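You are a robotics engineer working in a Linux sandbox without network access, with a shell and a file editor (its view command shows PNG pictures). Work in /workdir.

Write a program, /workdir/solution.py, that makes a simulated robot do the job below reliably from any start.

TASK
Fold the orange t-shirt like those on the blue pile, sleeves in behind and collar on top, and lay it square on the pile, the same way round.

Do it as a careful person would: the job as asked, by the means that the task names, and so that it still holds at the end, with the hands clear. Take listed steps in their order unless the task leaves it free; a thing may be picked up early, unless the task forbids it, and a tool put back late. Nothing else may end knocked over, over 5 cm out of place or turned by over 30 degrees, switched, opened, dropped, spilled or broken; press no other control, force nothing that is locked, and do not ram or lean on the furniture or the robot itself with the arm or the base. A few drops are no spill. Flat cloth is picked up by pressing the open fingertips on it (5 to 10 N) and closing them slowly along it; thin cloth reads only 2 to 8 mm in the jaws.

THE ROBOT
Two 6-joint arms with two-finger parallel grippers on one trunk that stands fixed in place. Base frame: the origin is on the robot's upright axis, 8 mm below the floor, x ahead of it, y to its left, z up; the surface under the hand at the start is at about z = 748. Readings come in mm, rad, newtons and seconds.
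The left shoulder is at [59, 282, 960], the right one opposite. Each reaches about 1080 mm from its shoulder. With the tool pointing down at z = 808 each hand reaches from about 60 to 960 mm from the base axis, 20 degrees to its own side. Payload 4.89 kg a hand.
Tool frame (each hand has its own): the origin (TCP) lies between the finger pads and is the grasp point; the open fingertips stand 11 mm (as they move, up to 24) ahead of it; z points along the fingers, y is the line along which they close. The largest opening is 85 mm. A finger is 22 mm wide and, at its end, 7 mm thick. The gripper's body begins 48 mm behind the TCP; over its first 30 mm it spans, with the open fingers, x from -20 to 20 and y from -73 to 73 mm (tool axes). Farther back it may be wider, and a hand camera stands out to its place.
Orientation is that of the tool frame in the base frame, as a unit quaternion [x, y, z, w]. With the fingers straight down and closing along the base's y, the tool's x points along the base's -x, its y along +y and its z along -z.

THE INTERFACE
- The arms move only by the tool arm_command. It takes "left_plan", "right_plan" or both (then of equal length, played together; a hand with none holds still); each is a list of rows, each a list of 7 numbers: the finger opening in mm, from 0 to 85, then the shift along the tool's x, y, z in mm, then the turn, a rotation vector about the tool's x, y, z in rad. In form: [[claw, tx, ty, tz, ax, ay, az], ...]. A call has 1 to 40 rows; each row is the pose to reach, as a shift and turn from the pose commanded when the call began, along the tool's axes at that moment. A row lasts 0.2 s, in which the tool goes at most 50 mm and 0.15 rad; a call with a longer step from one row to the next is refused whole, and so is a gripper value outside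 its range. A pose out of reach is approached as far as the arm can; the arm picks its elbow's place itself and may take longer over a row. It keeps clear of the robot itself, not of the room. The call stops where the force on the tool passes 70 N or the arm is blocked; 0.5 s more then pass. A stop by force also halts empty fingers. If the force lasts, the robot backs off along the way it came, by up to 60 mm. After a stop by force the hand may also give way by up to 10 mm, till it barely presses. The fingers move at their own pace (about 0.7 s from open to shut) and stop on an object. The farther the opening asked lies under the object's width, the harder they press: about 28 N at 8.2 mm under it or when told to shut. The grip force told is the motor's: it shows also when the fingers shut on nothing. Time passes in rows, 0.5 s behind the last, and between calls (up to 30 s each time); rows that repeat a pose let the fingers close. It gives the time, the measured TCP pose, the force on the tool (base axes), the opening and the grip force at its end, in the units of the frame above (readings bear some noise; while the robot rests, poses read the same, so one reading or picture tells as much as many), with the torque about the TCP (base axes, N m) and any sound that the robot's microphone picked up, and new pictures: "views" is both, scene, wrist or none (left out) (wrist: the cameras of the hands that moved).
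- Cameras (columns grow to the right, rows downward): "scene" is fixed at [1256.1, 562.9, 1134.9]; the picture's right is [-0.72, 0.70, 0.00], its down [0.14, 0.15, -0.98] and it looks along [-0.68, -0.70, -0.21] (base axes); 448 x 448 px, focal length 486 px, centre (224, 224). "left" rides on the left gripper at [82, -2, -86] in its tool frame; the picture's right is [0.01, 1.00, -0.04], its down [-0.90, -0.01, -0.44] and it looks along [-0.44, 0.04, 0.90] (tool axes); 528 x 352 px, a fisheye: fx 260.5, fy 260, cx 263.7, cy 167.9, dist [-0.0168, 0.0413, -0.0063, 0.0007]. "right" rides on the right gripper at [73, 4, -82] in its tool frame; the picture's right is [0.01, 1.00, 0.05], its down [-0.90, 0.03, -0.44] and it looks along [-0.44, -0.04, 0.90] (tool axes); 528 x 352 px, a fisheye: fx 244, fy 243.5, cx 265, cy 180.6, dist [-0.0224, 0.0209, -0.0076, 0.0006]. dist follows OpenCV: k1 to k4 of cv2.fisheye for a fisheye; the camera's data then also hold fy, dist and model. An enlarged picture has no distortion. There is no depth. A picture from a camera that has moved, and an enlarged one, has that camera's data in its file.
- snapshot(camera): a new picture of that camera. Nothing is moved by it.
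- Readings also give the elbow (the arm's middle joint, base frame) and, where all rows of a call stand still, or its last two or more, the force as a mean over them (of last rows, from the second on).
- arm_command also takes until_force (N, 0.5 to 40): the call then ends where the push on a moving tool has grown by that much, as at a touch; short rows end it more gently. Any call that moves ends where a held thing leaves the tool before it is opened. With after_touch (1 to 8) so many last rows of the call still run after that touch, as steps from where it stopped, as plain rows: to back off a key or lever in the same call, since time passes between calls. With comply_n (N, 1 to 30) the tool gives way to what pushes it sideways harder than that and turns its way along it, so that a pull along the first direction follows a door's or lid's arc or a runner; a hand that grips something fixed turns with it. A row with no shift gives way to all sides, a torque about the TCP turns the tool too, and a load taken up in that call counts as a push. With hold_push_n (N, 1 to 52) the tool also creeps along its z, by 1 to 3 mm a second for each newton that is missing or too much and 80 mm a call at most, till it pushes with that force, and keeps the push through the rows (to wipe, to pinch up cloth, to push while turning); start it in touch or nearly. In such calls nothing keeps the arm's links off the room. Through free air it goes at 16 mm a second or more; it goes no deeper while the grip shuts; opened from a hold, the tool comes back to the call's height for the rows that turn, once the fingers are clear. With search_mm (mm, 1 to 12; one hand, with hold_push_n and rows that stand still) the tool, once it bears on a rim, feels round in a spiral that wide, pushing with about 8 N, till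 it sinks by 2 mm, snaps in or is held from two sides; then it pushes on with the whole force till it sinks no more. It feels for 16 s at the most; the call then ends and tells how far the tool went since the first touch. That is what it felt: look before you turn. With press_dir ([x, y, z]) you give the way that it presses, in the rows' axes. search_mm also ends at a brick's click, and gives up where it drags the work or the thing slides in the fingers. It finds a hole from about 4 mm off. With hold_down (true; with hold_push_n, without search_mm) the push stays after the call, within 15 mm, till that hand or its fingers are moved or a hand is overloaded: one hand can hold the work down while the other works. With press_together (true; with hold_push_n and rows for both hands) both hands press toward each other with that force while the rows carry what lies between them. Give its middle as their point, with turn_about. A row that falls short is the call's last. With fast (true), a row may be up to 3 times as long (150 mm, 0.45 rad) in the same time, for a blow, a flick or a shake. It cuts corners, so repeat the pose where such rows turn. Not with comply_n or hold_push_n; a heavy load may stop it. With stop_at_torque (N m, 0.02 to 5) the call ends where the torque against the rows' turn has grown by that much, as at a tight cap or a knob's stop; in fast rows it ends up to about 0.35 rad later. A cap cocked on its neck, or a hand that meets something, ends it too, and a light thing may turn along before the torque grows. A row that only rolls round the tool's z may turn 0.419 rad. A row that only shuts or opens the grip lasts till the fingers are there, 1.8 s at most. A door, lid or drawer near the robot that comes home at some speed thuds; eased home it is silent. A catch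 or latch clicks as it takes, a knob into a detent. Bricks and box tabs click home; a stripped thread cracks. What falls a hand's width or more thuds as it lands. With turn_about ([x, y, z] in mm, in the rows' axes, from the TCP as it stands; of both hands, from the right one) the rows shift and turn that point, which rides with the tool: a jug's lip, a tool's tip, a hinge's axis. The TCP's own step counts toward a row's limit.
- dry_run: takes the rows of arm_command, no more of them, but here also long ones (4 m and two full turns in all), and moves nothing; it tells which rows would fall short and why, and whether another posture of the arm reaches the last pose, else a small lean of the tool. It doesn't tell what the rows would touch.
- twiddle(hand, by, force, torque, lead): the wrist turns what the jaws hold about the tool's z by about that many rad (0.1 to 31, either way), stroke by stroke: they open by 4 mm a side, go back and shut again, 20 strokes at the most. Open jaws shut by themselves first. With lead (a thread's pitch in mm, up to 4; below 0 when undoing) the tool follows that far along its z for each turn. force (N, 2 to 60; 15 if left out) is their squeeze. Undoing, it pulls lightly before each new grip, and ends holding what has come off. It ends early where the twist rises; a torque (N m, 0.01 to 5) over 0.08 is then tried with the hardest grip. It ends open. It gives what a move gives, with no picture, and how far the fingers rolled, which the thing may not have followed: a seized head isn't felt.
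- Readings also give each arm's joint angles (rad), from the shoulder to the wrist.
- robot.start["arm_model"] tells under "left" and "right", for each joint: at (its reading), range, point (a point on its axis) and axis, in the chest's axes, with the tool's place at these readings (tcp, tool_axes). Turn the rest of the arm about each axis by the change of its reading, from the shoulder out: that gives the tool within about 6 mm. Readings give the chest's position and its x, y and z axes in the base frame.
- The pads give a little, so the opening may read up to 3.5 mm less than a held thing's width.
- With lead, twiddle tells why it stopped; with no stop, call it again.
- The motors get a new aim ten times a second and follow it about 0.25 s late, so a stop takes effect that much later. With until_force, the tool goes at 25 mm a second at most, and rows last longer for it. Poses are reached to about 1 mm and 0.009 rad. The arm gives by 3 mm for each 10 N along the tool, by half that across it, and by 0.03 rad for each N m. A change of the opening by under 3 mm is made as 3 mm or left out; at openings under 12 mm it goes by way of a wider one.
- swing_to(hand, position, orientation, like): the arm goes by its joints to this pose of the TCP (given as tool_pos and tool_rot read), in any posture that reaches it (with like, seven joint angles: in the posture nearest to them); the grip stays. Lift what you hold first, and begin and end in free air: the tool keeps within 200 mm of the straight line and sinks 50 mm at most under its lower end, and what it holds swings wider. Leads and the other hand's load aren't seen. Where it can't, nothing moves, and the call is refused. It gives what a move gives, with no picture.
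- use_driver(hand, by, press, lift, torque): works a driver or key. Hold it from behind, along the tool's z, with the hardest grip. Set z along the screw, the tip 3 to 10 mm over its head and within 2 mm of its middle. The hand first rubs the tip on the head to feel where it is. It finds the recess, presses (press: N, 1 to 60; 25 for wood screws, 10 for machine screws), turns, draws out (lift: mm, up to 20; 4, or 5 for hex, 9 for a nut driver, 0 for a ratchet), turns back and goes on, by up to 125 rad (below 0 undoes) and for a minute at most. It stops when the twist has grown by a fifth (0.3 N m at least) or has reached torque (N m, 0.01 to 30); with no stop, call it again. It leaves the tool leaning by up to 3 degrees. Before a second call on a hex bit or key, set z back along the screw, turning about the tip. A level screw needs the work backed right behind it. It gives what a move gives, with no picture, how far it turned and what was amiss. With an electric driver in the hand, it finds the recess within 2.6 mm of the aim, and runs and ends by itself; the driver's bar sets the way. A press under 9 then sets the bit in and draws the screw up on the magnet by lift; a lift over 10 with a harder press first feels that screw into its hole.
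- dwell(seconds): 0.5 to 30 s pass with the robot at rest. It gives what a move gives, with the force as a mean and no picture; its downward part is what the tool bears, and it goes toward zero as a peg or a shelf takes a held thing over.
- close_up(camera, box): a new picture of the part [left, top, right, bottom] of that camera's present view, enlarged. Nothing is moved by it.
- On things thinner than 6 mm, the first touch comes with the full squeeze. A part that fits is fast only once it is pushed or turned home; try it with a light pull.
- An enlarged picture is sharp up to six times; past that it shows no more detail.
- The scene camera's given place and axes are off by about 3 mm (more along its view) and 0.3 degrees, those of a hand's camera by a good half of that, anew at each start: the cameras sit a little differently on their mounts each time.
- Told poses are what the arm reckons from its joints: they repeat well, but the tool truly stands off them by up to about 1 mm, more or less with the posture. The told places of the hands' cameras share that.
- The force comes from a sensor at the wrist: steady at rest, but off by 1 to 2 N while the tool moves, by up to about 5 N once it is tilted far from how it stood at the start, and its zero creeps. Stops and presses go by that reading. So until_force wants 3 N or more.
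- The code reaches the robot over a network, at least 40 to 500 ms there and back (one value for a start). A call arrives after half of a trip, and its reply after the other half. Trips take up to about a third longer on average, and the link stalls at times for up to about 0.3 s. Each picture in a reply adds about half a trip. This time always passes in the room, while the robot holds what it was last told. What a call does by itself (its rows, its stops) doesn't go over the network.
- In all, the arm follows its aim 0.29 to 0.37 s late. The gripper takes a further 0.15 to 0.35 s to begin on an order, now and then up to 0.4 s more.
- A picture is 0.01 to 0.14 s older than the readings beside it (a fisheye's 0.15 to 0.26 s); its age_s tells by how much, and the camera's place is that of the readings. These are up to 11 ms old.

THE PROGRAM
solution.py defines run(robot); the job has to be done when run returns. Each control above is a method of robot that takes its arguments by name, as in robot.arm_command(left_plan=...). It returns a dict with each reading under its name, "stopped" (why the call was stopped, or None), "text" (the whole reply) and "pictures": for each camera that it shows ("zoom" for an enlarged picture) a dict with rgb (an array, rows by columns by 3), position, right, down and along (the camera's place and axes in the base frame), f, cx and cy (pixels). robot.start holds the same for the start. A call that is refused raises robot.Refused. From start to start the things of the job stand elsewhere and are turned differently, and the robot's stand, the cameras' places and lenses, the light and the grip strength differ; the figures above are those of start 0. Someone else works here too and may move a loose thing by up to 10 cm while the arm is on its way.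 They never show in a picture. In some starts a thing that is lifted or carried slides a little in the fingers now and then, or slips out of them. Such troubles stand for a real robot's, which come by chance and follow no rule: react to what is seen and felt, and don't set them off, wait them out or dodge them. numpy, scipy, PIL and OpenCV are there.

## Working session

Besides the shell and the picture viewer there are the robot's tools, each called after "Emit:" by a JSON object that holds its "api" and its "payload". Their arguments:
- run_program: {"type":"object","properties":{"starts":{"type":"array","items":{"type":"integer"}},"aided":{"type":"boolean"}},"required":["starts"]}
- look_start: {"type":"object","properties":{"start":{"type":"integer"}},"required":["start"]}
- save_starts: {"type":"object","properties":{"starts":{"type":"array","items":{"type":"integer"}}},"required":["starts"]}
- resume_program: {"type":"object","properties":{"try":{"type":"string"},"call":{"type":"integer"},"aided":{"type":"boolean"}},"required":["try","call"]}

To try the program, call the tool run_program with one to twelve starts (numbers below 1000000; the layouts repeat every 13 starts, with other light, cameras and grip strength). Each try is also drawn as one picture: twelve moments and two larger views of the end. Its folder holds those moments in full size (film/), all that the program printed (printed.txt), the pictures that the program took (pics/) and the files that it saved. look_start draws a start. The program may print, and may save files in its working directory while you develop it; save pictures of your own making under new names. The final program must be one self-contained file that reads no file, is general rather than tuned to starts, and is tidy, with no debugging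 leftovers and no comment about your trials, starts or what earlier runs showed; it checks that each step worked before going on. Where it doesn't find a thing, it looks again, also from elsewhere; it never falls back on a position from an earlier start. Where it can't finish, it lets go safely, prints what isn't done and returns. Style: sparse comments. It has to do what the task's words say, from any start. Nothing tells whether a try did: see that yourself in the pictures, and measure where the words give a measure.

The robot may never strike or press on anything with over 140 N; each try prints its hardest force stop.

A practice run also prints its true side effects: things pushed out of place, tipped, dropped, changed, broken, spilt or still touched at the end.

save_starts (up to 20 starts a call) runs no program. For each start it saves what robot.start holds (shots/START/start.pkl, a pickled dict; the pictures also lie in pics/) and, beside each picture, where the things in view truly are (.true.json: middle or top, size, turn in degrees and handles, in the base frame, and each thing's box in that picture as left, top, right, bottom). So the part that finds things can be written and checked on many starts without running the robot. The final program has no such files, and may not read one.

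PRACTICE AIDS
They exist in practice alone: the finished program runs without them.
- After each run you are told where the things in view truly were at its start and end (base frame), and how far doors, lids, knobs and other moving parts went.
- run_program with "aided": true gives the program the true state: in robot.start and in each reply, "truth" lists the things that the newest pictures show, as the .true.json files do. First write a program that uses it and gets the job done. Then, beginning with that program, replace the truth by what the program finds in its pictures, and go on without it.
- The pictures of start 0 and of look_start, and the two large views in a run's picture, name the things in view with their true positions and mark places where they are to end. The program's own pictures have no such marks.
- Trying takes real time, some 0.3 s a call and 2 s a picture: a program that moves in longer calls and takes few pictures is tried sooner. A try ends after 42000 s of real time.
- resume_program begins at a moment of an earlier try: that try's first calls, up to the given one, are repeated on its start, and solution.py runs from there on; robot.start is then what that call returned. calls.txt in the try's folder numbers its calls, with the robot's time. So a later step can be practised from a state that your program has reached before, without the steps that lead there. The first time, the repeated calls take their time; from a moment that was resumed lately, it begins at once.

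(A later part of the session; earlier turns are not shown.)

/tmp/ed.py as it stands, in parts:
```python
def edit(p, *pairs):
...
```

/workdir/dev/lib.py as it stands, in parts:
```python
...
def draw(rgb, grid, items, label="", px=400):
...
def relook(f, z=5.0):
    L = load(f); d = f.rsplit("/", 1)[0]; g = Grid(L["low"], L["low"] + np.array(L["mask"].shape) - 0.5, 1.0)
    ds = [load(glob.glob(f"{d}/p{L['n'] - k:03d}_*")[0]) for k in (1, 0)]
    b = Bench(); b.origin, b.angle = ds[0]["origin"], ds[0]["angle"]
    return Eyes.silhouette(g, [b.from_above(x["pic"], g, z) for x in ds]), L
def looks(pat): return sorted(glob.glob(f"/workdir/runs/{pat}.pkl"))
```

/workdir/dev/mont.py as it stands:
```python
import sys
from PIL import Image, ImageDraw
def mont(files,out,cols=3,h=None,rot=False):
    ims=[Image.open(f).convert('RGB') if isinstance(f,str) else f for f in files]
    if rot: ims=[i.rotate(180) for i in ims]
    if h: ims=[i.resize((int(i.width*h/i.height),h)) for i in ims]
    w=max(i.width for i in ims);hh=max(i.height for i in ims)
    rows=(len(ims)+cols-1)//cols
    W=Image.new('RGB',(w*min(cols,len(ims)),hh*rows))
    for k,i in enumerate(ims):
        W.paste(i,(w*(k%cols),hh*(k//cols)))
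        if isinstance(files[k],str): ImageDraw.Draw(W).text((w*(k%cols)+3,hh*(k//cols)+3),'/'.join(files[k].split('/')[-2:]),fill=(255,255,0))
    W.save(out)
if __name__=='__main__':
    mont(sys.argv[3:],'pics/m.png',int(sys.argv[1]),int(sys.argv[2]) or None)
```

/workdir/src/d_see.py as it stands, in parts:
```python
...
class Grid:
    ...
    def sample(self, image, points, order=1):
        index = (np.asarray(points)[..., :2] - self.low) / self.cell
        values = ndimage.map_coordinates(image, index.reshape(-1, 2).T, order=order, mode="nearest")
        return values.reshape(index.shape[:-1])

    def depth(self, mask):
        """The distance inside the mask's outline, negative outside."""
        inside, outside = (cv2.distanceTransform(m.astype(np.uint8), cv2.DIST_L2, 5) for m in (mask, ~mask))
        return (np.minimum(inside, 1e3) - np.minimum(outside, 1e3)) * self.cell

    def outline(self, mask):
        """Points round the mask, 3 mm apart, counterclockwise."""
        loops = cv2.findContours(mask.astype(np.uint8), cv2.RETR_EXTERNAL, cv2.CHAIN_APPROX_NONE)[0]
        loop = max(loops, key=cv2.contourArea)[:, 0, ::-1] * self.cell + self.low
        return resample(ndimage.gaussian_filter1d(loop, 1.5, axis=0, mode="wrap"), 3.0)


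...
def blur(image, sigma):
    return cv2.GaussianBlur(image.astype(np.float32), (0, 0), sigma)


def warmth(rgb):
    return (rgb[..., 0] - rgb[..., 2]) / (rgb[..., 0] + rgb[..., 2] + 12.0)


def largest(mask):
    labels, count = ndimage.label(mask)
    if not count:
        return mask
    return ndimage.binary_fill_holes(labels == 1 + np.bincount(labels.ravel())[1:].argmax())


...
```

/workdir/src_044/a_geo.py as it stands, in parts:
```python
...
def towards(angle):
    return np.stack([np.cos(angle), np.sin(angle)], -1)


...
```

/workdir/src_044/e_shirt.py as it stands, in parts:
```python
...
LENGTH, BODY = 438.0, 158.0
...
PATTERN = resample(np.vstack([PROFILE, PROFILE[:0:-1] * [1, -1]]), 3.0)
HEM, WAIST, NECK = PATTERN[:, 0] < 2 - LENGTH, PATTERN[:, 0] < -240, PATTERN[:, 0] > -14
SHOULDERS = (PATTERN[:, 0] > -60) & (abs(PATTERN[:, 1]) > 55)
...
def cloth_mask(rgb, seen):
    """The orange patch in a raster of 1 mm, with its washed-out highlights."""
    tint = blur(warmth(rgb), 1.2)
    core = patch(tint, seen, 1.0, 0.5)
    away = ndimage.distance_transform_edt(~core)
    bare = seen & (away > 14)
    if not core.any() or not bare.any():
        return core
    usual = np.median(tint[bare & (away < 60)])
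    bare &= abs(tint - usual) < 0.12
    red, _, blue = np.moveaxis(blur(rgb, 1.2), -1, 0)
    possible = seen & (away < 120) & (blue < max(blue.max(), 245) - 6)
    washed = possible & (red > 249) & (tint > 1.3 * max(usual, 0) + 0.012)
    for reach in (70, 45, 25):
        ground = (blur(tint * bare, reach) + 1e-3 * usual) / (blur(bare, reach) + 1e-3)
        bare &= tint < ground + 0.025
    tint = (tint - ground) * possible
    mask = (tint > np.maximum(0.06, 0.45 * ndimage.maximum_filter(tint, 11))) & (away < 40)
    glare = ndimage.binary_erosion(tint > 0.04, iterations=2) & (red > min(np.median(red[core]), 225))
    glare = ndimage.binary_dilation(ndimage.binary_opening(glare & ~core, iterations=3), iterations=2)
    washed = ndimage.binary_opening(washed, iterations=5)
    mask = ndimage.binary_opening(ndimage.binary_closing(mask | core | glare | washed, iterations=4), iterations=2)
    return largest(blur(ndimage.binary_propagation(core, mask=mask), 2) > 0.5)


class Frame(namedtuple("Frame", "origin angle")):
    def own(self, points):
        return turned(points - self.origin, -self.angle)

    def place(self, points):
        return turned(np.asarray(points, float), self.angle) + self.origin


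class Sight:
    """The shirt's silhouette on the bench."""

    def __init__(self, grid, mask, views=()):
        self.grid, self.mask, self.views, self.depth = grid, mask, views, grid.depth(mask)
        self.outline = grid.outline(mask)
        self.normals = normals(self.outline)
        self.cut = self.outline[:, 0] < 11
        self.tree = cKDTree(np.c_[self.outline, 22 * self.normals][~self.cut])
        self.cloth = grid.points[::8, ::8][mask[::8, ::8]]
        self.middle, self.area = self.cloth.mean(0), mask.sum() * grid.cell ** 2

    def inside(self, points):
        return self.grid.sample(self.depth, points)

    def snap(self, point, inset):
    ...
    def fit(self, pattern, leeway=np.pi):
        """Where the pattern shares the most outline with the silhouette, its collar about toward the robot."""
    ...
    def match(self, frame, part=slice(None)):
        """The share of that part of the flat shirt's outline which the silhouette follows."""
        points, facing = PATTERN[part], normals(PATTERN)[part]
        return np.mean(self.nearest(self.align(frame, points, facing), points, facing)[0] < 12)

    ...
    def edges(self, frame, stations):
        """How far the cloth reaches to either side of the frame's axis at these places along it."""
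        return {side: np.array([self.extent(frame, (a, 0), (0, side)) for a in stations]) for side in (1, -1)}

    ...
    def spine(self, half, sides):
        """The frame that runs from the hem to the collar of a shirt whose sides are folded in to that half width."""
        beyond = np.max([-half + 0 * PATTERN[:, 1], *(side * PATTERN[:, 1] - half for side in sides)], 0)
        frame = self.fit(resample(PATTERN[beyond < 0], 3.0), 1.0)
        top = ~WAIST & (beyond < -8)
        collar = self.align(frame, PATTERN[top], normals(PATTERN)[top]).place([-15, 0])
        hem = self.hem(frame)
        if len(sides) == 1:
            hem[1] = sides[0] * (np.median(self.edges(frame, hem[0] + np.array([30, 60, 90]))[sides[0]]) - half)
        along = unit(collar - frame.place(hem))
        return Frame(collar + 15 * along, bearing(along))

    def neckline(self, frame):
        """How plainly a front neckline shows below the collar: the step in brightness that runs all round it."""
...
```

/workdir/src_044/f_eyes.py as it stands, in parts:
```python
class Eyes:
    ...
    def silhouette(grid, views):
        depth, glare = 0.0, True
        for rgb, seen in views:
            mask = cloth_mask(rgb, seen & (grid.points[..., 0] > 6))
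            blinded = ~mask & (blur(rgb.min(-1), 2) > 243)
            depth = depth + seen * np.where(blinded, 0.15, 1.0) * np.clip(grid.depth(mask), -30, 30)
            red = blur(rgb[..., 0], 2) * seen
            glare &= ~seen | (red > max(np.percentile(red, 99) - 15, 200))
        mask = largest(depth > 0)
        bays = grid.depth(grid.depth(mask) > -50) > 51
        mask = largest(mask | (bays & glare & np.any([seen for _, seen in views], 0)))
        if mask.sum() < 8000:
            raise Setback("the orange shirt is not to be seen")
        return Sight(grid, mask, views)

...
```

```bash
cd /workdir; cat dev/lib.py; cat dev/policy.py; cat dev/maskreg.py; cat dev/piles.py; cat dev/hooks.py 2>/dev/null; cat mk.sh fin.sh; ls dev
```

```text
import glob, pickle, sys
exec("".join(open(f).read() for f in sorted(glob.glob("/workdir/src/*.py"))))
class Dummy:
    def __init__(s):
        s.start = {"left_tool_pos": [653, 282, 1068], "right_tool_pos": [653, -282, 1068], "left_tool_rot": [0, 1, 0, 0], "right_tool_rot": [0, 1, 0, 0], "left_opening": 85, "right_opening": 85}
def load(f):
    d = pickle.load(open(f if f.startswith("/") else "/workdir/runs/" + f, "rb"))
    if isinstance(d, dict) and "pic" in d: d["pic"].setdefault("opening", 85.0)
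    return d
def put(arms, aims):
    for h, a in aims.items():
        arms.sent[h] = arms.pose(h, np.array(a[0], float), a[1], np.array(a[3], float))
PILES = {0:(751,-605,779,-101),1:(591,-539,766,-130),2:(956,-51,774,-57),3:(846,-297,776,-77),4:(742,-498,777,-95),5:(679,-598,772,-103),6:(714,-375,773,-98),7:(834,-314,780,-82),8:(866,-331,764,-78),9:(900,49,766,-58),10:(763,-537,780,-100),11:(739,-555,761,-92),12:(745,-614,767,-99)}
sys.path.insert(0, '/workdir/dev')
from mont import mont
from PIL import Image
def draw(rgb, grid, items, label="", px=400):
    im = np.clip(rgb, 0, 255).astype(np.uint8)[::-1, ::-1].copy()
    H, W = im.shape[:2]
    def P(p):
        q = (np.asarray(p)[:2] - grid.low) / grid.cell
        return int(W - 1 - q[1]), int(H - 1 - q[0])
    for pts, col, r, *txt in items:
        for k, p in enumerate(np.atleast_2d(pts)):
            if len(p) < 2: continue
            cv2.circle(im, P(p), r, col, -1)
            if txt: cv2.putText(im, txt[0][k], (P(p)[0] + 5, P(p)[1]), 0, 0.7, col, 2)
    s = px / max(H, W)
    im = cv2.resize(im, None, fx=s, fy=s, interpolation=cv2.INTER_AREA)
    for k, l in enumerate(label.split("\n")):
        cv2.putText(im, l, (3, 13 + 14 * k), 0, 0.45, (0, 0, 0), 3); cv2.putText(im, l, (3, 13 + 14 * k), 0, 0.45, (255, 255, 0), 1)
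    return Image.fromarray(im)
def setup(run):
    d = load(run + "/bench.pkl"); b = Bench()
    b.origin, b.angle, b.end, b.clutter, b.pile = d["origin"], d["angle"], d["pile"][0][1] - 243, d["clutter"], Oblong(*d["pile"])
    b.map_obstacles(); arms = Arms(Dummy(), b); put(arms, d["posts"])
    return b, arms
def explain(arms, legs):
    pts, fault, cost = arms.plan(legs); print("fault", round(fault, 1), "cost", round(cost, 1))
    for p in pts:
        r = [arms.postures(h, p[h])[1:] for h in HANDS]
        o = max(0, -5 - arms.gaps(*[x[0].reshape(-1, 3).astype(np.float32) for x in r])[0, 0])
        if o + r[0][1] + r[1][1] > 1: print("  ", *[f"{h[0]} {p[h].tip.round()} y={p[h].yaw:.1f} {p[h].lean.round(2)} f={x[1][0]:.0f}" for h, x in zip(HANDS, r)], "ov", round(o))
BASES = {0:(-691,487,-524,-336),1:(-843,-9,-289,-641),2:(-319,479,-744,-245),3:(-437,466,-587,-360),4:(-573,465,-489,-370),5:(-664,445,-448,-367),6:(-567,316,-450,-516),7:(-485,435,-577,-400),8:(-455,503,-605,-323),9:(-331,359,-749,-370),10:(-679,418,-512,-405),11:(-538,545,-479,-293),12:(-644,523,-502,-305)}
class Mock(Dummy):
    def arm_command(s, **k):
        r = dict(s.arms.reply, stopped=None, text=""); s.rows = getattr(s, "rows", 0) + 3 + max(len(k.get(h + "_plan", [])) for h in HANDS)
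        for h in HANDS:
            p, q = s.arms.sent[h]
            if h + "_plan" in k:
                row = k[h + "_plan"][-1]; p, q = p + q.apply(row[1:4]), q * Rot.from_rotvec(row[4:]); r[h + "_opening"] = max(row[0], 3)
            r[h + "_tool_pos"], r[h + "_tool_rot"], r[h + "_ft_force"] = p, q.as_quat(), [0, 0, 0]
        return r
def mock(n):
    fs = [f for f in sorted(glob.glob("/workdir/runs/*/bench.pkl")) if int(f.split("start")[1].split("/")[0]) % 13 == n]
    if fs: b, _ = setup(fs[-1].split("/")[-2])
    else:
        l, r = np.array(BASES[n], float).reshape(2, 2); b = Bench(); b.angle = np.pi / 2 - bearing(l - r)
        b.origin = xyz(BASE["left"][:2] - turned(l, b.angle), 748.0); b.pile = Oblong(np.array([195., -380]), 0.0, np.array([221., 183]), 40.0); b.end = -623.
        b.clutter = (norm(b.grid.points - [90, 370]) < 28) | (norm(b.grid.points - [210, 340]) < 28) | (norm(b.grid.points - [210, 520]) < 90); b.map_obstacles()
    robot = Mock(); arms = robot.arms = Arms(robot, b); eyes = Eyes(robot, arms, b)
    eyes.posts = {h: eyes.post(h, np.array([40.0, 150 * SIDE[h], 530.0]), 560) for h in HANDS}; put(arms, eyes.posts)
    return b, arms, eyes
def synth(loop):
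    g = Grid((-10, -450), (610, 450), 1.0); return Sight(g, filled(g, loop) & (g.points[..., 0] > 6))
def sight(run, n=-1):
    L = load(sorted(glob.glob(f"/workdir/runs/{run}/look*.pkl"))[n])
    return Sight(Grid(L["low"], L["low"] + np.array(L["mask"].shape) - 0.5, 1.0), L["mask"])
def rescan(run, upto=None):
    b, arms = setup(run); eyes = Eyes(None, arms, b); arms.move = lambda *a, **k: True
    for f in sorted(glob.glob(f"/workdir/runs/{run}/look*.pkl"))[:upto]:
        n = load(f)["n"]; ps = {h: load(glob.glob(f"/workdir/runs/{run}/p{n - 3 + k:03d}_*")[0])["pic"] for k, h in enumerate(HANDS)}
        eyes.picture = lambda h: ps[h]; eyes.scan()
    return b, ps
def mapim(b, ps, label, px=600):
    im = np.mean([b.from_above(p, b.grid, 0.0)[0] * (0.5 + 0.5 * b.from_above(p, b.grid, 0.0)[1][..., None]) for p in ps.values()], 0)
    im[b.clutter & ~ndimage.binary_erosion(b.clutter, iterations=2)] = (255, 0, 0)
    return draw(im, b.grid, [], label, px)
def relook(f, z=5.0):
    L = load(f); d = f.rsplit("/", 1)[0]; g = Grid(L["low"], L["low"] + np.array(L["mask"].shape) - 0.5, 1.0)
    ds = [load(glob.glob(f"{d}/p{L['n'] - k:03d}_*")[0]) for k in (1, 0)]
    b = Bench(); b.origin, b.angle = ds[0]["origin"], ds[0]["angle"]
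    return Eyes.silhouette(g, [b.from_above(x["pic"], g, z) for x in ds]), L
def looks(pat): return sorted(glob.glob(f"/workdir/runs/{pat}.pkl"))
exec(open('/workdir/dev/lib.py').read())
import time,traceback
out=[]
def mark(t,*a): out.append(t.strip())
def peek(*a): pass
Hands.touch=lambda s,h: 3.0
for name in ("swivel","slide","lay_out","fold","stack","pat"):
    def w(name,f): 
        def g(s,*a,**k): out.append(name); return f(s,*a,**k)
        return g
    setattr(Hands,name,w(name,getattr(Hands,name)))
def mockjob(n):
    b,arms,eyes=mock(n); j=Job(arms.robot); j.bench,j.arms,j.eyes,j.hands=b,arms,eyes,Hands(arms,b); j.half=87.; j.shakes=2; return j
for f in looks(sys.argv[1]):
    s,L=relook(f); j=mockjob(int(f.split("start")[1].split("/")[0])%13); j.eyes.look=lambda *a:s; j.heap_turned=L["n"]>12
    j.bench.clutter=ndimage.binary_opening(j.bench.clutter,iterations=6); j.bench.map_obstacles()
    out[:]=[f[23:-4]]; t=time.time()
    try: j.spread()
    except Exception as e: out.append(repr(e)+str([t.name for t in traceback.extract_tb(e.__traceback__)[2:]]))
    print(*out,round(time.time()-t))
exec(open('/workdir/dev/lib.py').read())
old={}; exec("".join(open(f).read() for f in sorted(glob.glob(f"/workdir/{sys.argv[1]}/*.py"))),old)
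from multiprocessing import Pool
def one(f):
    s,L=relook(f); o=old['Eyes'].silhouette(s.grid,s.views); d=(s.mask^o.mask).sum()
    return f,d,(draw(s.views[0][0],s.grid,[(o.outline,(255,0,255),1),(s.outline,(0,255,0),1)],f[18:-4],400) if d>400 else None)
cv2.setNumThreads(1)
R=Pool(2).map(one,looks(sys.argv[2])); print(len(R),[(r[0][18:-4],int(r[1])) for r in R if r[2]])
ims=[r[2] for r in sorted(R,key=lambda r:-r[1]) if r[2]][:8]
W=Image.new('RGB',(1600,310*max(1,(len(ims)+3)//4)))
for k,i in enumerate(ims): W.paste(i,(400*(k%4),310*(k//4)))
W.save('/workdir/pics/m.png')
# piles.py RUNPAT : each look at the shirt on the pile, measured against the pile as seen before
exec(open('/workdir/dev/lib.py').read())
T=[]; PX=int(sys.argv[2]) if len(sys.argv)>2 else 215
for d in [d for p in sys.argv[1].split(',') for d in sorted(glob.glob('/workdir/runs/'+p))]:
    b,_=setup(d.split('/')[-1]); fs=sorted(glob.glob(d+'/p[0-9]*.pkl'))
    for k,f in enumerate(fs):
        if '_z' in f or k<6: continue
        p=load(f)['pic']; t=b.local(p['tcp'])
        if not 380<t[2]<460: continue
        g=Grid(b.pile.middle-260,b.pile.middle+260,1.0); rgb,seen=b.from_above(p,g,b.pile.height-5)
        if blur(warmth(rgb),9)[260,260]<0:
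            b.pile=fit_oblong(g.outline(patch(-blur(warmth(rgb),1),seen&(g.points[...,0]>0),1.0,0.5)),b.pile.height); continue
        s=Eyes.silhouette(g,[b.from_above(p,g,b.pile.height+18)]); o=b.pile.own(s.outline); ob=s.oblong(b.pile.angle); I=lambda x:np.round(x).astype(int).tolist()
        print(d.split('start')[1],k+1,'pile',I(b.pile.size),'size',I(ob.size),'far/left',I(o.max(0)-b.pile.size/2),'near/right',I(-o.min(0)-b.pile.size/2),'turn',I(np.degrees(wrap(ob.angle-b.pile.angle))),{a:I(v) for a,v in s.flaws(b.pile).items()})
        g=Grid(b.pile.middle-150,b.pile.middle+150,1.0); im=b.from_above(p,g,b.pile.height+18)[0]; im*=min(2,200/np.percentile(im[...,0],90))
        T.append(draw(im,g,[(b.pile.place(b.pile.size/2*[(1,1),(1,-1),(-1,1),(-1,-1)]),(0,255,255),3)],f"{d.split('start')[1]}/{k+1}",PX))
mont(T,'/workdir/pics/m.png',min(7,len(T)))


# ---- dev hooks
import pickle, time
_T0 = time.time()
_N = [0]; _L = [0]
_pic = Eyes.picture
def _picture(self, hand, wide=None, points=None):
    keep = {}
    class R:
        def __getattr__(s, name):
            def f(**k):
                keep["r"] = getattr(robot, name)(**k)
                return keep["r"]
            return f
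    robot, self.robot = self.robot, R()
    try:
        pic = _pic(self, hand, wide, points)
    finally:
        self.robot = robot
    _N[0] += 1
    tr = keep["r"].get("truth")
    tr = (tr["things"] if isinstance(tr, dict) else tr) if tr else []
    self.truth = next((o for o in tr if o["name"].startswith("orange")), getattr(self, "truth", None))
    pickle.dump({"pic": pic, "truth": tr, "origin": self.bench.origin, "angle": self.bench.angle}, open(f"p{_N[0]:03d}_{hand}{'' if wide is None else '_z'}.pkl", "wb"))
    return pic
Eyes.picture = _picture
_LOG = open("log.txt", "w")
def dbg(*a):
    print(*a, file=_LOG, flush=True)
_send = Arms.send
def _send2(self, rows, options):
    try:
        why = _send(self, rows, options)
        if why and "as much as was asked" not in why: dbg("   SETBACK", why[:120])
        return why
    finally:
        r = self.reply
        if 'out of reach' in r['text']: dbg('   SHORT', [l[:200] for l in r['text'].split('\n') if 'out of reach' in l])
        dbg(f"   t={r['t']} real={time.time()-_T0:.0f} n={len(rows)}", *[f"{h[0]}: {self.now(h).tip.round(1).tolist()} y={self.now(h).yaw:.2f} ln={self.now(h).lean.round(2).tolist()} e={norm(self.sent[h][0]-self.measured(h)[0]):.1f} F={r[h+'_ft_force']} o={r[h+'_opening']}" for h in HANDS],
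            [l[:100] for l in r["text"].split("\n") if "sound" in l or "heard" in l] or "")
Arms.send = _send2
def save_img(name, im):
    cv2.imwrite(name + ".png", np.ascontiguousarray(np.clip(im, 0, 255).astype(np.uint8)[::-1, ::-1, ::-1]))
def save_map(eyes, name="map"):
    b = eyes.bench
    pics, shirt = eyes.scan()
    im = np.mean([b.from_above(p, b.grid, 0.0)[0] * (0.5 + 0.5 * b.from_above(p, b.grid, 0.0)[1][..., None]) for p in pics], 0)
    for m, c in ((shirt, (255, 0, 255)), (b.clutter, (255, 0, 0)), (b.pile.inside(b.grid.points) > 0, (255, 255, 0)), (b.grid.points[..., 0] > 0, (0, 255, 0)), (norm(b.grid.points - b.pile.place([90, 0])) < 12, (255, 255, 0))):
        im[m & ~ndimage.binary_erosion(m)] = c
    save_img(name, im)
def guarded(f):
    def run(robot):
        import traceback
        try:
            f(robot)
        except Exception as e:
            dbg(traceback.format_exc())
            tb = traceback.extract_tb(e.__traceback__)
            print("EXC", type(e).__name__, str(e)[:100], [f"{t.name}:{t.lineno}" for t in tb[1:]])
    return run
_look = Eyes.look
def _look2(self, *a):
    s = _look(self, *a); _L[0] = _N[0]
    tr = getattr(self, "truth", None)
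    t = self.bench.local(np.array(tr["own_corners"] + [tr["neck"]], float)) if tr else None
    pickle.dump({"low": s.grid.low, "mask": s.mask, "n": _N[0], "truth": t, "open": tr and tr["lies_open"], "t": self.arms.reply["t"], "clutter": self.bench.clutter, "lane": self.bench.lane, "top": tr and tr["top_z"] - self.bench.origin[2]}, open(f"look{_N[0]:03d}.pkl", "wb"))
    dbg("LOOK", _N[0], "area", s.area, "open", tr and tr["lies_open"], "top", tr and round(tr["top_z"] - self.bench.origin[2]), "lane", self.bench.lane, None if t is None else t.round().astype(int).tolist())
    return s
Eyes.look = _look2
def save_bench(eyes):
    bench = eyes.bench
    pickle.dump(dict(origin=bench.origin, angle=bench.angle, end=bench.end, clutter=bench.clutter, pile=tuple(bench.pile), posts={h: tuple(a) for h, a in eyes.posts.items()}), open("bench.pkl", "wb"))
    dbg("BENCH", bench.origin.round(1), bench.angle, bench.pile)
def restore(eyes, run):
    d = pickle.load(open(f"/workdir/runs/{run}/bench.pkl", "rb")); b = eyes.bench
    b.origin, b.angle, b.end, b.clutter, b.pile = d["origin"], d["angle"], d["pile"][0][1] - 243, d["clutter"], Oblong(*d["pile"])
    eyes.posts = {h: Aim(*a) for h, a in d["posts"].items()}
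    b.map_obstacles(); save_bench(eyes)
def peek(hands, tag, cams=("scene", "right")):
    for c in cams:
        r = hands.arms.robot.snapshot(camera=c)
        cv2.imwrite(f"k_{int(hands.arms.reply['t']):04d}_{tag}_{c}.png", np.ascontiguousarray(r["pictures"][c]["rgb"][..., ::-1]))
    tr = r.get("truth")
    tr = (tr["things"] if isinstance(tr, dict) else tr) if tr else []
    dbg("PEEK", tag, [(o["name"][:8], hands.bench.local(np.array(o["centre"], float)).round().astype(int).tolist(), o.get("top_z") if o["name"].startswith("or") else "") for o in tr if "shirt" in o["name"]])

def mark(text, *items):
    dbg("MARK", text.strip())
    f = f"mark{_L[0]:03d}.pkl"
    import os
    old = pickle.load(open(f, "rb")) if os.path.exists(f) else ([], "")
    pickle.dump((old[0] + [(np.array(p), c, r) for p, c, r in items], old[1] + text + ("" if text.endswith("\n") else " ")), open(f, "wb"))
def final(job, sight):
    pile = job.bench.pile; p = pile.own(sight.outline); ob = sight.oblong(pile.angle)
    im = sight.views[0][0].copy(); m = pile.inside(sight.grid.points) > 0; im[m & ~ndimage.binary_erosion(m)] = (0, 255, 255)
    first = False
    h = job.eyes.pile_hand(); g = Grid(pile.middle - 160, pile.middle + 160, 0.8); z = job.eyes.picture(h, job.eyes.picture(h), xyz(g.points[::399, ::399].reshape(-1, 2), pile.height))
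    im = job.bench.from_above(z, g, pile.height + 15)[0]; m = pile.inside(g.points) > 0; im[m & ~ndimage.binary_erosion(m)] = (0, 255, 255); tr = getattr(job.eyes, "truth", None)
    save_img("final0" if first else "final", im); peek(job.hands, "end", ("scene",))
    t = f"FINAL far/left {(p.max(0) - pile.size / 2).round()} near/right {(-p.min(0) - pile.size / 2).round()} size {ob.size.round()} turn {np.degrees(wrap(ob.angle - pile.angle)):.0f}"
    t += f" top {tr['top_z'] - job.bench.origin[2] - pile.height:.0f}" if tr else ""
    dbg(t); first or print(t)
_survey = Job.survey
def _survey2(self):
    _survey(self); save_bench(self.eyes)
Job.survey = _survey2
PEEKS = False
_jaws = Hands.jaws
def _jaws2(self, hands, opening):
    if PEEKS and opening > 0: peek(self, "held", tuple(hands))
    _jaws(self, hands, opening)
    if PEEKS and opening > 0: peek(self, "open", tuple(hands))
Hands.jaws = _jaws2
CAP = 1150
_put_down = Hands.put_down
def _put_down2(self):
    _put_down(self)
    if self.arms.reply["t"] > CAP: raise RuntimeError("dev time cap")
Hands.put_down = _put_down2
#!/bin/bash
# usage: mk.sh dev/tX.py  -> solution.py with dev hooks
cd /workdir
cat src/*.py dev/hooks.py "$@" > solution.py
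echo -e "\nrun = guarded(run)" >> solution.py
python3 -m py_compile solution.py && rm -rf __pycache__ && wc -l solution.py
#!/bin/bash
cd /workdir
cat src/*.py | grep -v '^ *mark(\|^ *final(' > solution.py
python3 -m py_compile solution.py && rm -rf __pycache__ && wc -l solution.py
base.py
cal.py
creases.py
creases2.py
e1.py
e10.py
e2.py
e3.py
e4.py
e5.py
e6.py
e7.py
e8.py
e9.py
ed.py
ends.py
flats.py
flaws.py
force.py
g2.py
g3.py
g4.py
generic.py
glances.py
halves.py
hooks.py
ideal.py
lib.py
looks.py
maps.py
maskreg.py
mont.py
necks.py
onpile.py
p.py
piles.py
pinches.py
policy.py
pulls.py
seq.py
sh.py
show.py
sidegrips.py
sides.py
sleeves.py
stacks.py
stereo.py
strips.py
t1.py
t10.py
t2.py
t3.py
t4.py
t5.py
t6.py
t7.py
t8.py
t9.py
take.py
top.py
unused.py
wides.py
x.py
```

```bash
cd /workdir; cd dev; cat ed.py; python3 - <<'E'
from ed import edit
edit('e_shirt.py',('''    mask = (tint > np.maximum(0.06, 0.45 * ndimage.maximum_filter(tint, 11))) & (away < 40)
    glare = ndimage.binary_erosion(tint > 0.04, iterations=2) & (red > min(np.median(red[core]), 225))
''','''    bright = min(np.median(red[core]), 225)
    faintest = np.where(red > 0.85 * bright, 0.06, 0.17)
    mask = (tint > np.maximum(faintest, 0.45 * ndimage.maximum_filter(tint, 11))) & (away < 40)
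    glare = ndimage.binary_erosion(tint > 0.04, iterations=2) & (red > bright)
'''))
E
cd ..; time python3 dev/maskreg.py src_044 '04[134]*/look*' | cut -c1-1500
```

```text
def edit(p, *pairs):
    p='/workdir/src/'+p; s=open(p).read()
    for a,b in pairs:
        if isinstance(a,tuple):
            i=s.index(a[0]); j=s.index(a[1],i) if a[1] else len(s); s=s[:i]+b+s[j:]
        else:
            assert s.count(a)==1,(p,a,s.count(a)); s=s.replace(a,b)
    open(p,'w').write(s)
525 [('start153/look042', 449), ('start154/look012', 423), ('start154/look024', 416), ('start1001/look065', 2087), ('start1001/look073', 588), ('start1001/look135', 757), ('start1001/look140', 915), ('start1001/look188', 1063), ('start1001/look192', 1139), ('start1001/look202', 2391), ('start1001/look207', 1471), ('start1012/look012', 556)]
real	7m19.452s
user	14m3.999s
sys	0m9.616s
```

View /workdir/pics/m.png

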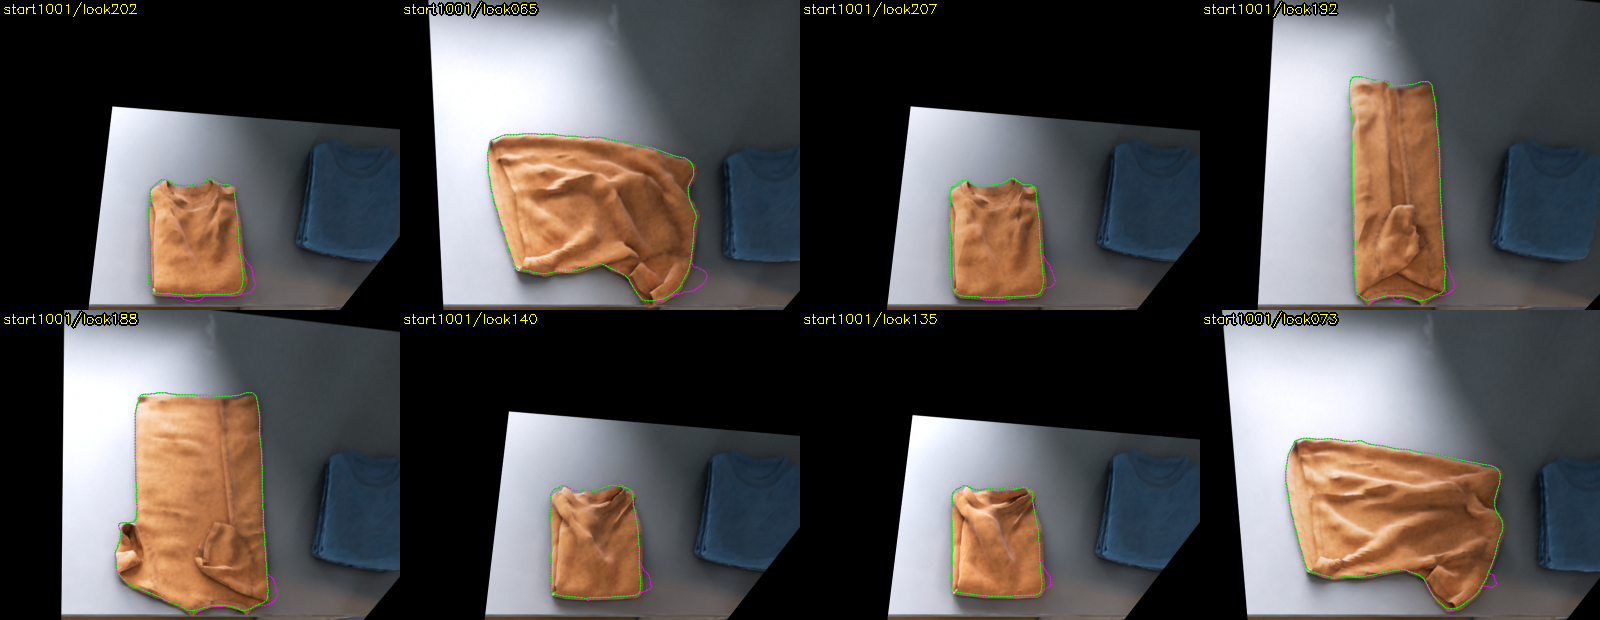

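```bash
cd /workdir; cat dev/g3.py; cat > dev/g5.py <<'E'
exec(open('/workdir/dev/lib.py').read())
T=[]
for n in sys.argv[2:]:
    s,L=relook(f'/workdir/runs/{sys.argv[1]}/look{int(n):03d}.pkl',8.0)
    for v in s.views: T.append(draw(v[0],s.grid,[(s.outline,(0,255,0),1)],n,400))
mont(T,'/workdir/pics/m.png',4)
E
python3 dev/g5.py 044_start1004 32 56 116 136 && echo ok
```

```text
exec(open('/workdir/dev/lib.py').read())
ims=[]
for f in sys.argv[1:]:
    s,L=relook('/workdir/runs/'+f+'.pkl'); g=s.grid
    for rgb,seen in s.views:
        seen=seen&(g.points[...,0]>6)
        m=cloth_mask(rgb,seen); t=blur(warmth(rgb),1.2)
        ims+=[draw(rgb,g,[(g.outline(m),(255,0,255),1),(s.outline,(0,255,0),1)] if m.any() else [],'',400),draw(np.repeat((t*1000+60)[...,None],3,-1)*seen[...,None],g,[],'',400)]
W=Image.new('RGB',(1600,310*((len(ims)+3)//4)))
for k,i in enumerate(ims): W.paste(i,(400*(k%4),310*(k//4)))
W.save('/workdir/pics/m.png')
ok
```

View /workdir/pics/m.png

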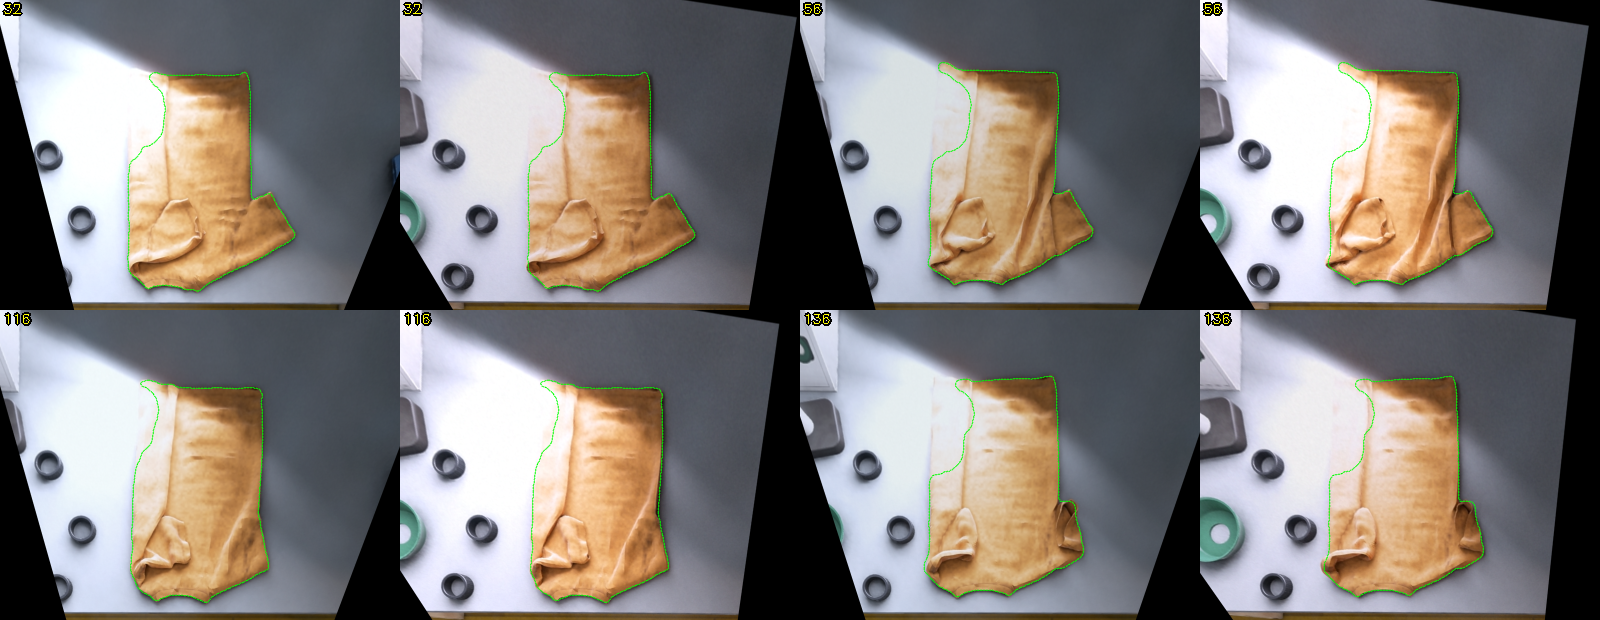

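```bash
cd /workdir/dev; python3 - <<'E'
from ed import edit
edit('e_shirt.py',('''    """The shirt's silhouette on the bench."""

    def __init__(self, grid, mask, views=()):
        self.grid, self.mask, self.views, self.depth = grid, mask, views, grid.depth(mask)
        self.outline = grid.outline(mask)
''','''    """The shirt's silhouette on the bench; glare may hide more of it where it is blind."""

    def __init__(self, grid, mask, views=(), blind=False):
        self.grid, self.views, self.blind = grid, views, blind
        self.trace(mask)

    def trace(self, mask):
        grid = self.grid
        self.mask, self.depth, self.outline = mask, grid.depth(mask), grid.outline(mask)
'''),
('''    def inside(self, points):
        return self.grid.sample(self.depth, points)
''','''    def complete(self, frame, half, sides):
        """Adds what glare hides of the trunk, whose given sides are folded in to that half width."""
        a, b = np.moveaxis(frame.own(self.grid.points), -1, 0)
        trunk = (a > 6 - LENGTH) & (a < -65) & (abs(b) < np.where(np.isin(np.sign(b), sides), half - 3, BODY - 12))
        if (self.blind & trunk & ~self.mask).sum() > 400:
            self.trace(largest(ndimage.binary_closing(self.mask | (self.blind & trunk), iterations=4)))

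    def inside(self, points):
        return self.grid.sample(self.depth, points)
'''),
('''        top = ~WAIST & (beyond < -8)
''','''        self.complete(frame, half, sides)
        top = ~WAIST & (beyond < -8)
'''))
edit('f_eyes.py',('''        depth, glare = 0.0, True
''','''        depth, glare, vivid = 0.0, np.any([seen for _, seen in views], 0), False
'''),
('''            glare &= ~seen | (red > max(np.percentile(red, 99) - 15, 200))
''','''            glare &= ~seen | (red > max(np.percentile(red, 99) - 15, 200))
            vivid |= mask & (blur(warmth(rgb), 2) > 0.18)
'''),
('''(bays & glare & np.any([seen for _, seen in views], 0)))''','''(bays & glare))'''),
('''Sight(grid, mask, views)''','''Sight(grid, mask, views, glare & (grid.depth(vivid) < -18))'''))
E
cd ..; cat > dev/g5.py <<'E'
exec(open('/workdir/dev/lib.py').read())
T=[]
for n in sys.argv[3:]:
    s,L=relook(f'/workdir/runs/{sys.argv[1]}/look{int(n):03d}.pkl',8.0); o=s.outline; sides=eval(sys.argv[2]); half=90.
    f=s.spine(half,sides); w=s.edges(f,range(-240,-401,-40)); print(n,(w[1]+w[-1]-(2*BODY-len(sides)*(BODY-half))).round())
    im=s.views[0][0].copy(); im[s.blind]*=[.8,.9,1]
    T.append(draw(im,s.grid,[(o,(255,0,255),1),(s.outline,(0,255,0),1),(f.place([(a,b*half) for a in range(0,-440,-12) for b in (-1,0,1)]),(255,0,0),2)],n,400))
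mont(T,'/workdir/pics/m.png',4)
E
python3 dev/g5.py 044_start1004 '[1]' 32 56 116 136 && echo ok
```

```text
32 [ -1. -14. -13. -12. -12.]
56 [  1. -14. -13. -12. -13.]
116 [  6.   0. -11. -13. -15.]
136 [ 11. -12. -11. -13. -14.]
ok
```

View /workdir/pics/m.png

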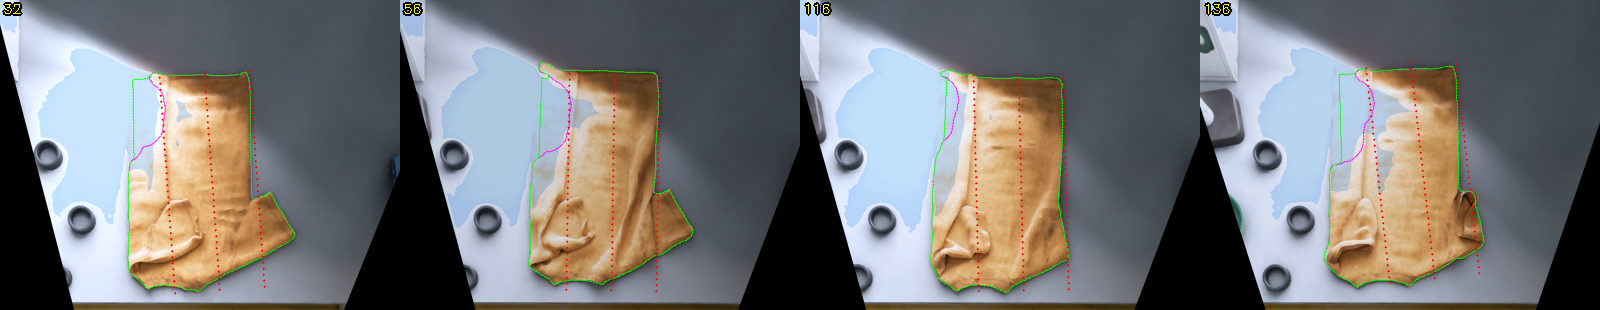

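```bash
cd /workdir; python3 dev/g5.py 044_start1004 '[-1]' 32 56 116 136 && echo ok
```

```text
32 [-3. -3. -4. -3. -3.]
56 [-2. -4. -2.  0. -2.]
116 [ 4.  2.  1. -2. -5.]
136 [ 7.  0. -2. -2. -3.]
ok
```

View /workdir/pics/m.png

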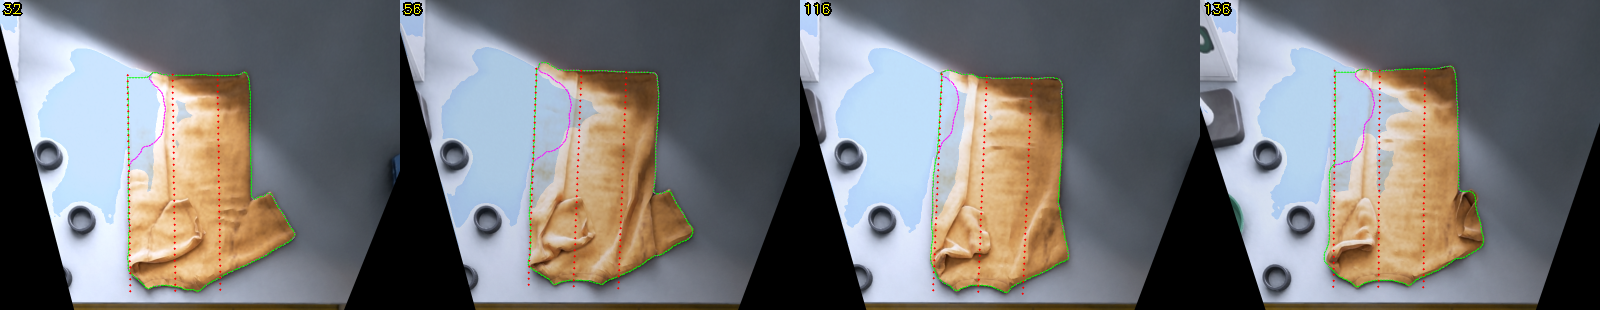

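```bash
cd /workdir; cat > dev/g6.py <<'E'
exec(open('/workdir/dev/lib.py').read())
T=[]
for f in looks(sys.argv[1])[int(sys.argv[2]):int(sys.argv[3])]:
    s,L=relook(f); fr=s.fit(PATTERN); im=s.views[0][0].copy(); im[s.blind]*=[.85,.92,1]
    pts=fr.place(towards(np.pi+np.linspace(-1.25,1.25,36))*45+[-30,0]); bl=s.grid.sample(s.blind*1.0,pts).mean()
    T.append(draw(im,s.grid,[(s.outline,(0,255,0),1)],f"{f[-7:-4]} m={s.match(fr):.2f} s={s.match(fr,SHOULDERS):.2f} n={s.neckline(fr):.2f} b={bl:.2f}",380))
mont(T,'/workdir/pics/m.png',4)
E
ls runs/044_start1004/look* | awk -F look '{printf "%s ", substr($2,1,3)}'; python3 dev/g6.py '044_start1004/look*' 15 23 && echo ok
```

```text
012 016 020 024 028 032 036 040 044 048 052 056 060 064 068 072 076 080 084 088 092 096 100 104 108 112 116 120 124 128 132 136 140 144 148 152 156 160 164 168 172 176 180 184 188 192 196 200 204 208 212 216 220 224 228 232 236 240 244 248 252 256 260 264 268 272 276 280 284 288 292 296 300 304 308 312 316 320 324 328 332 336 340 344 ok
```

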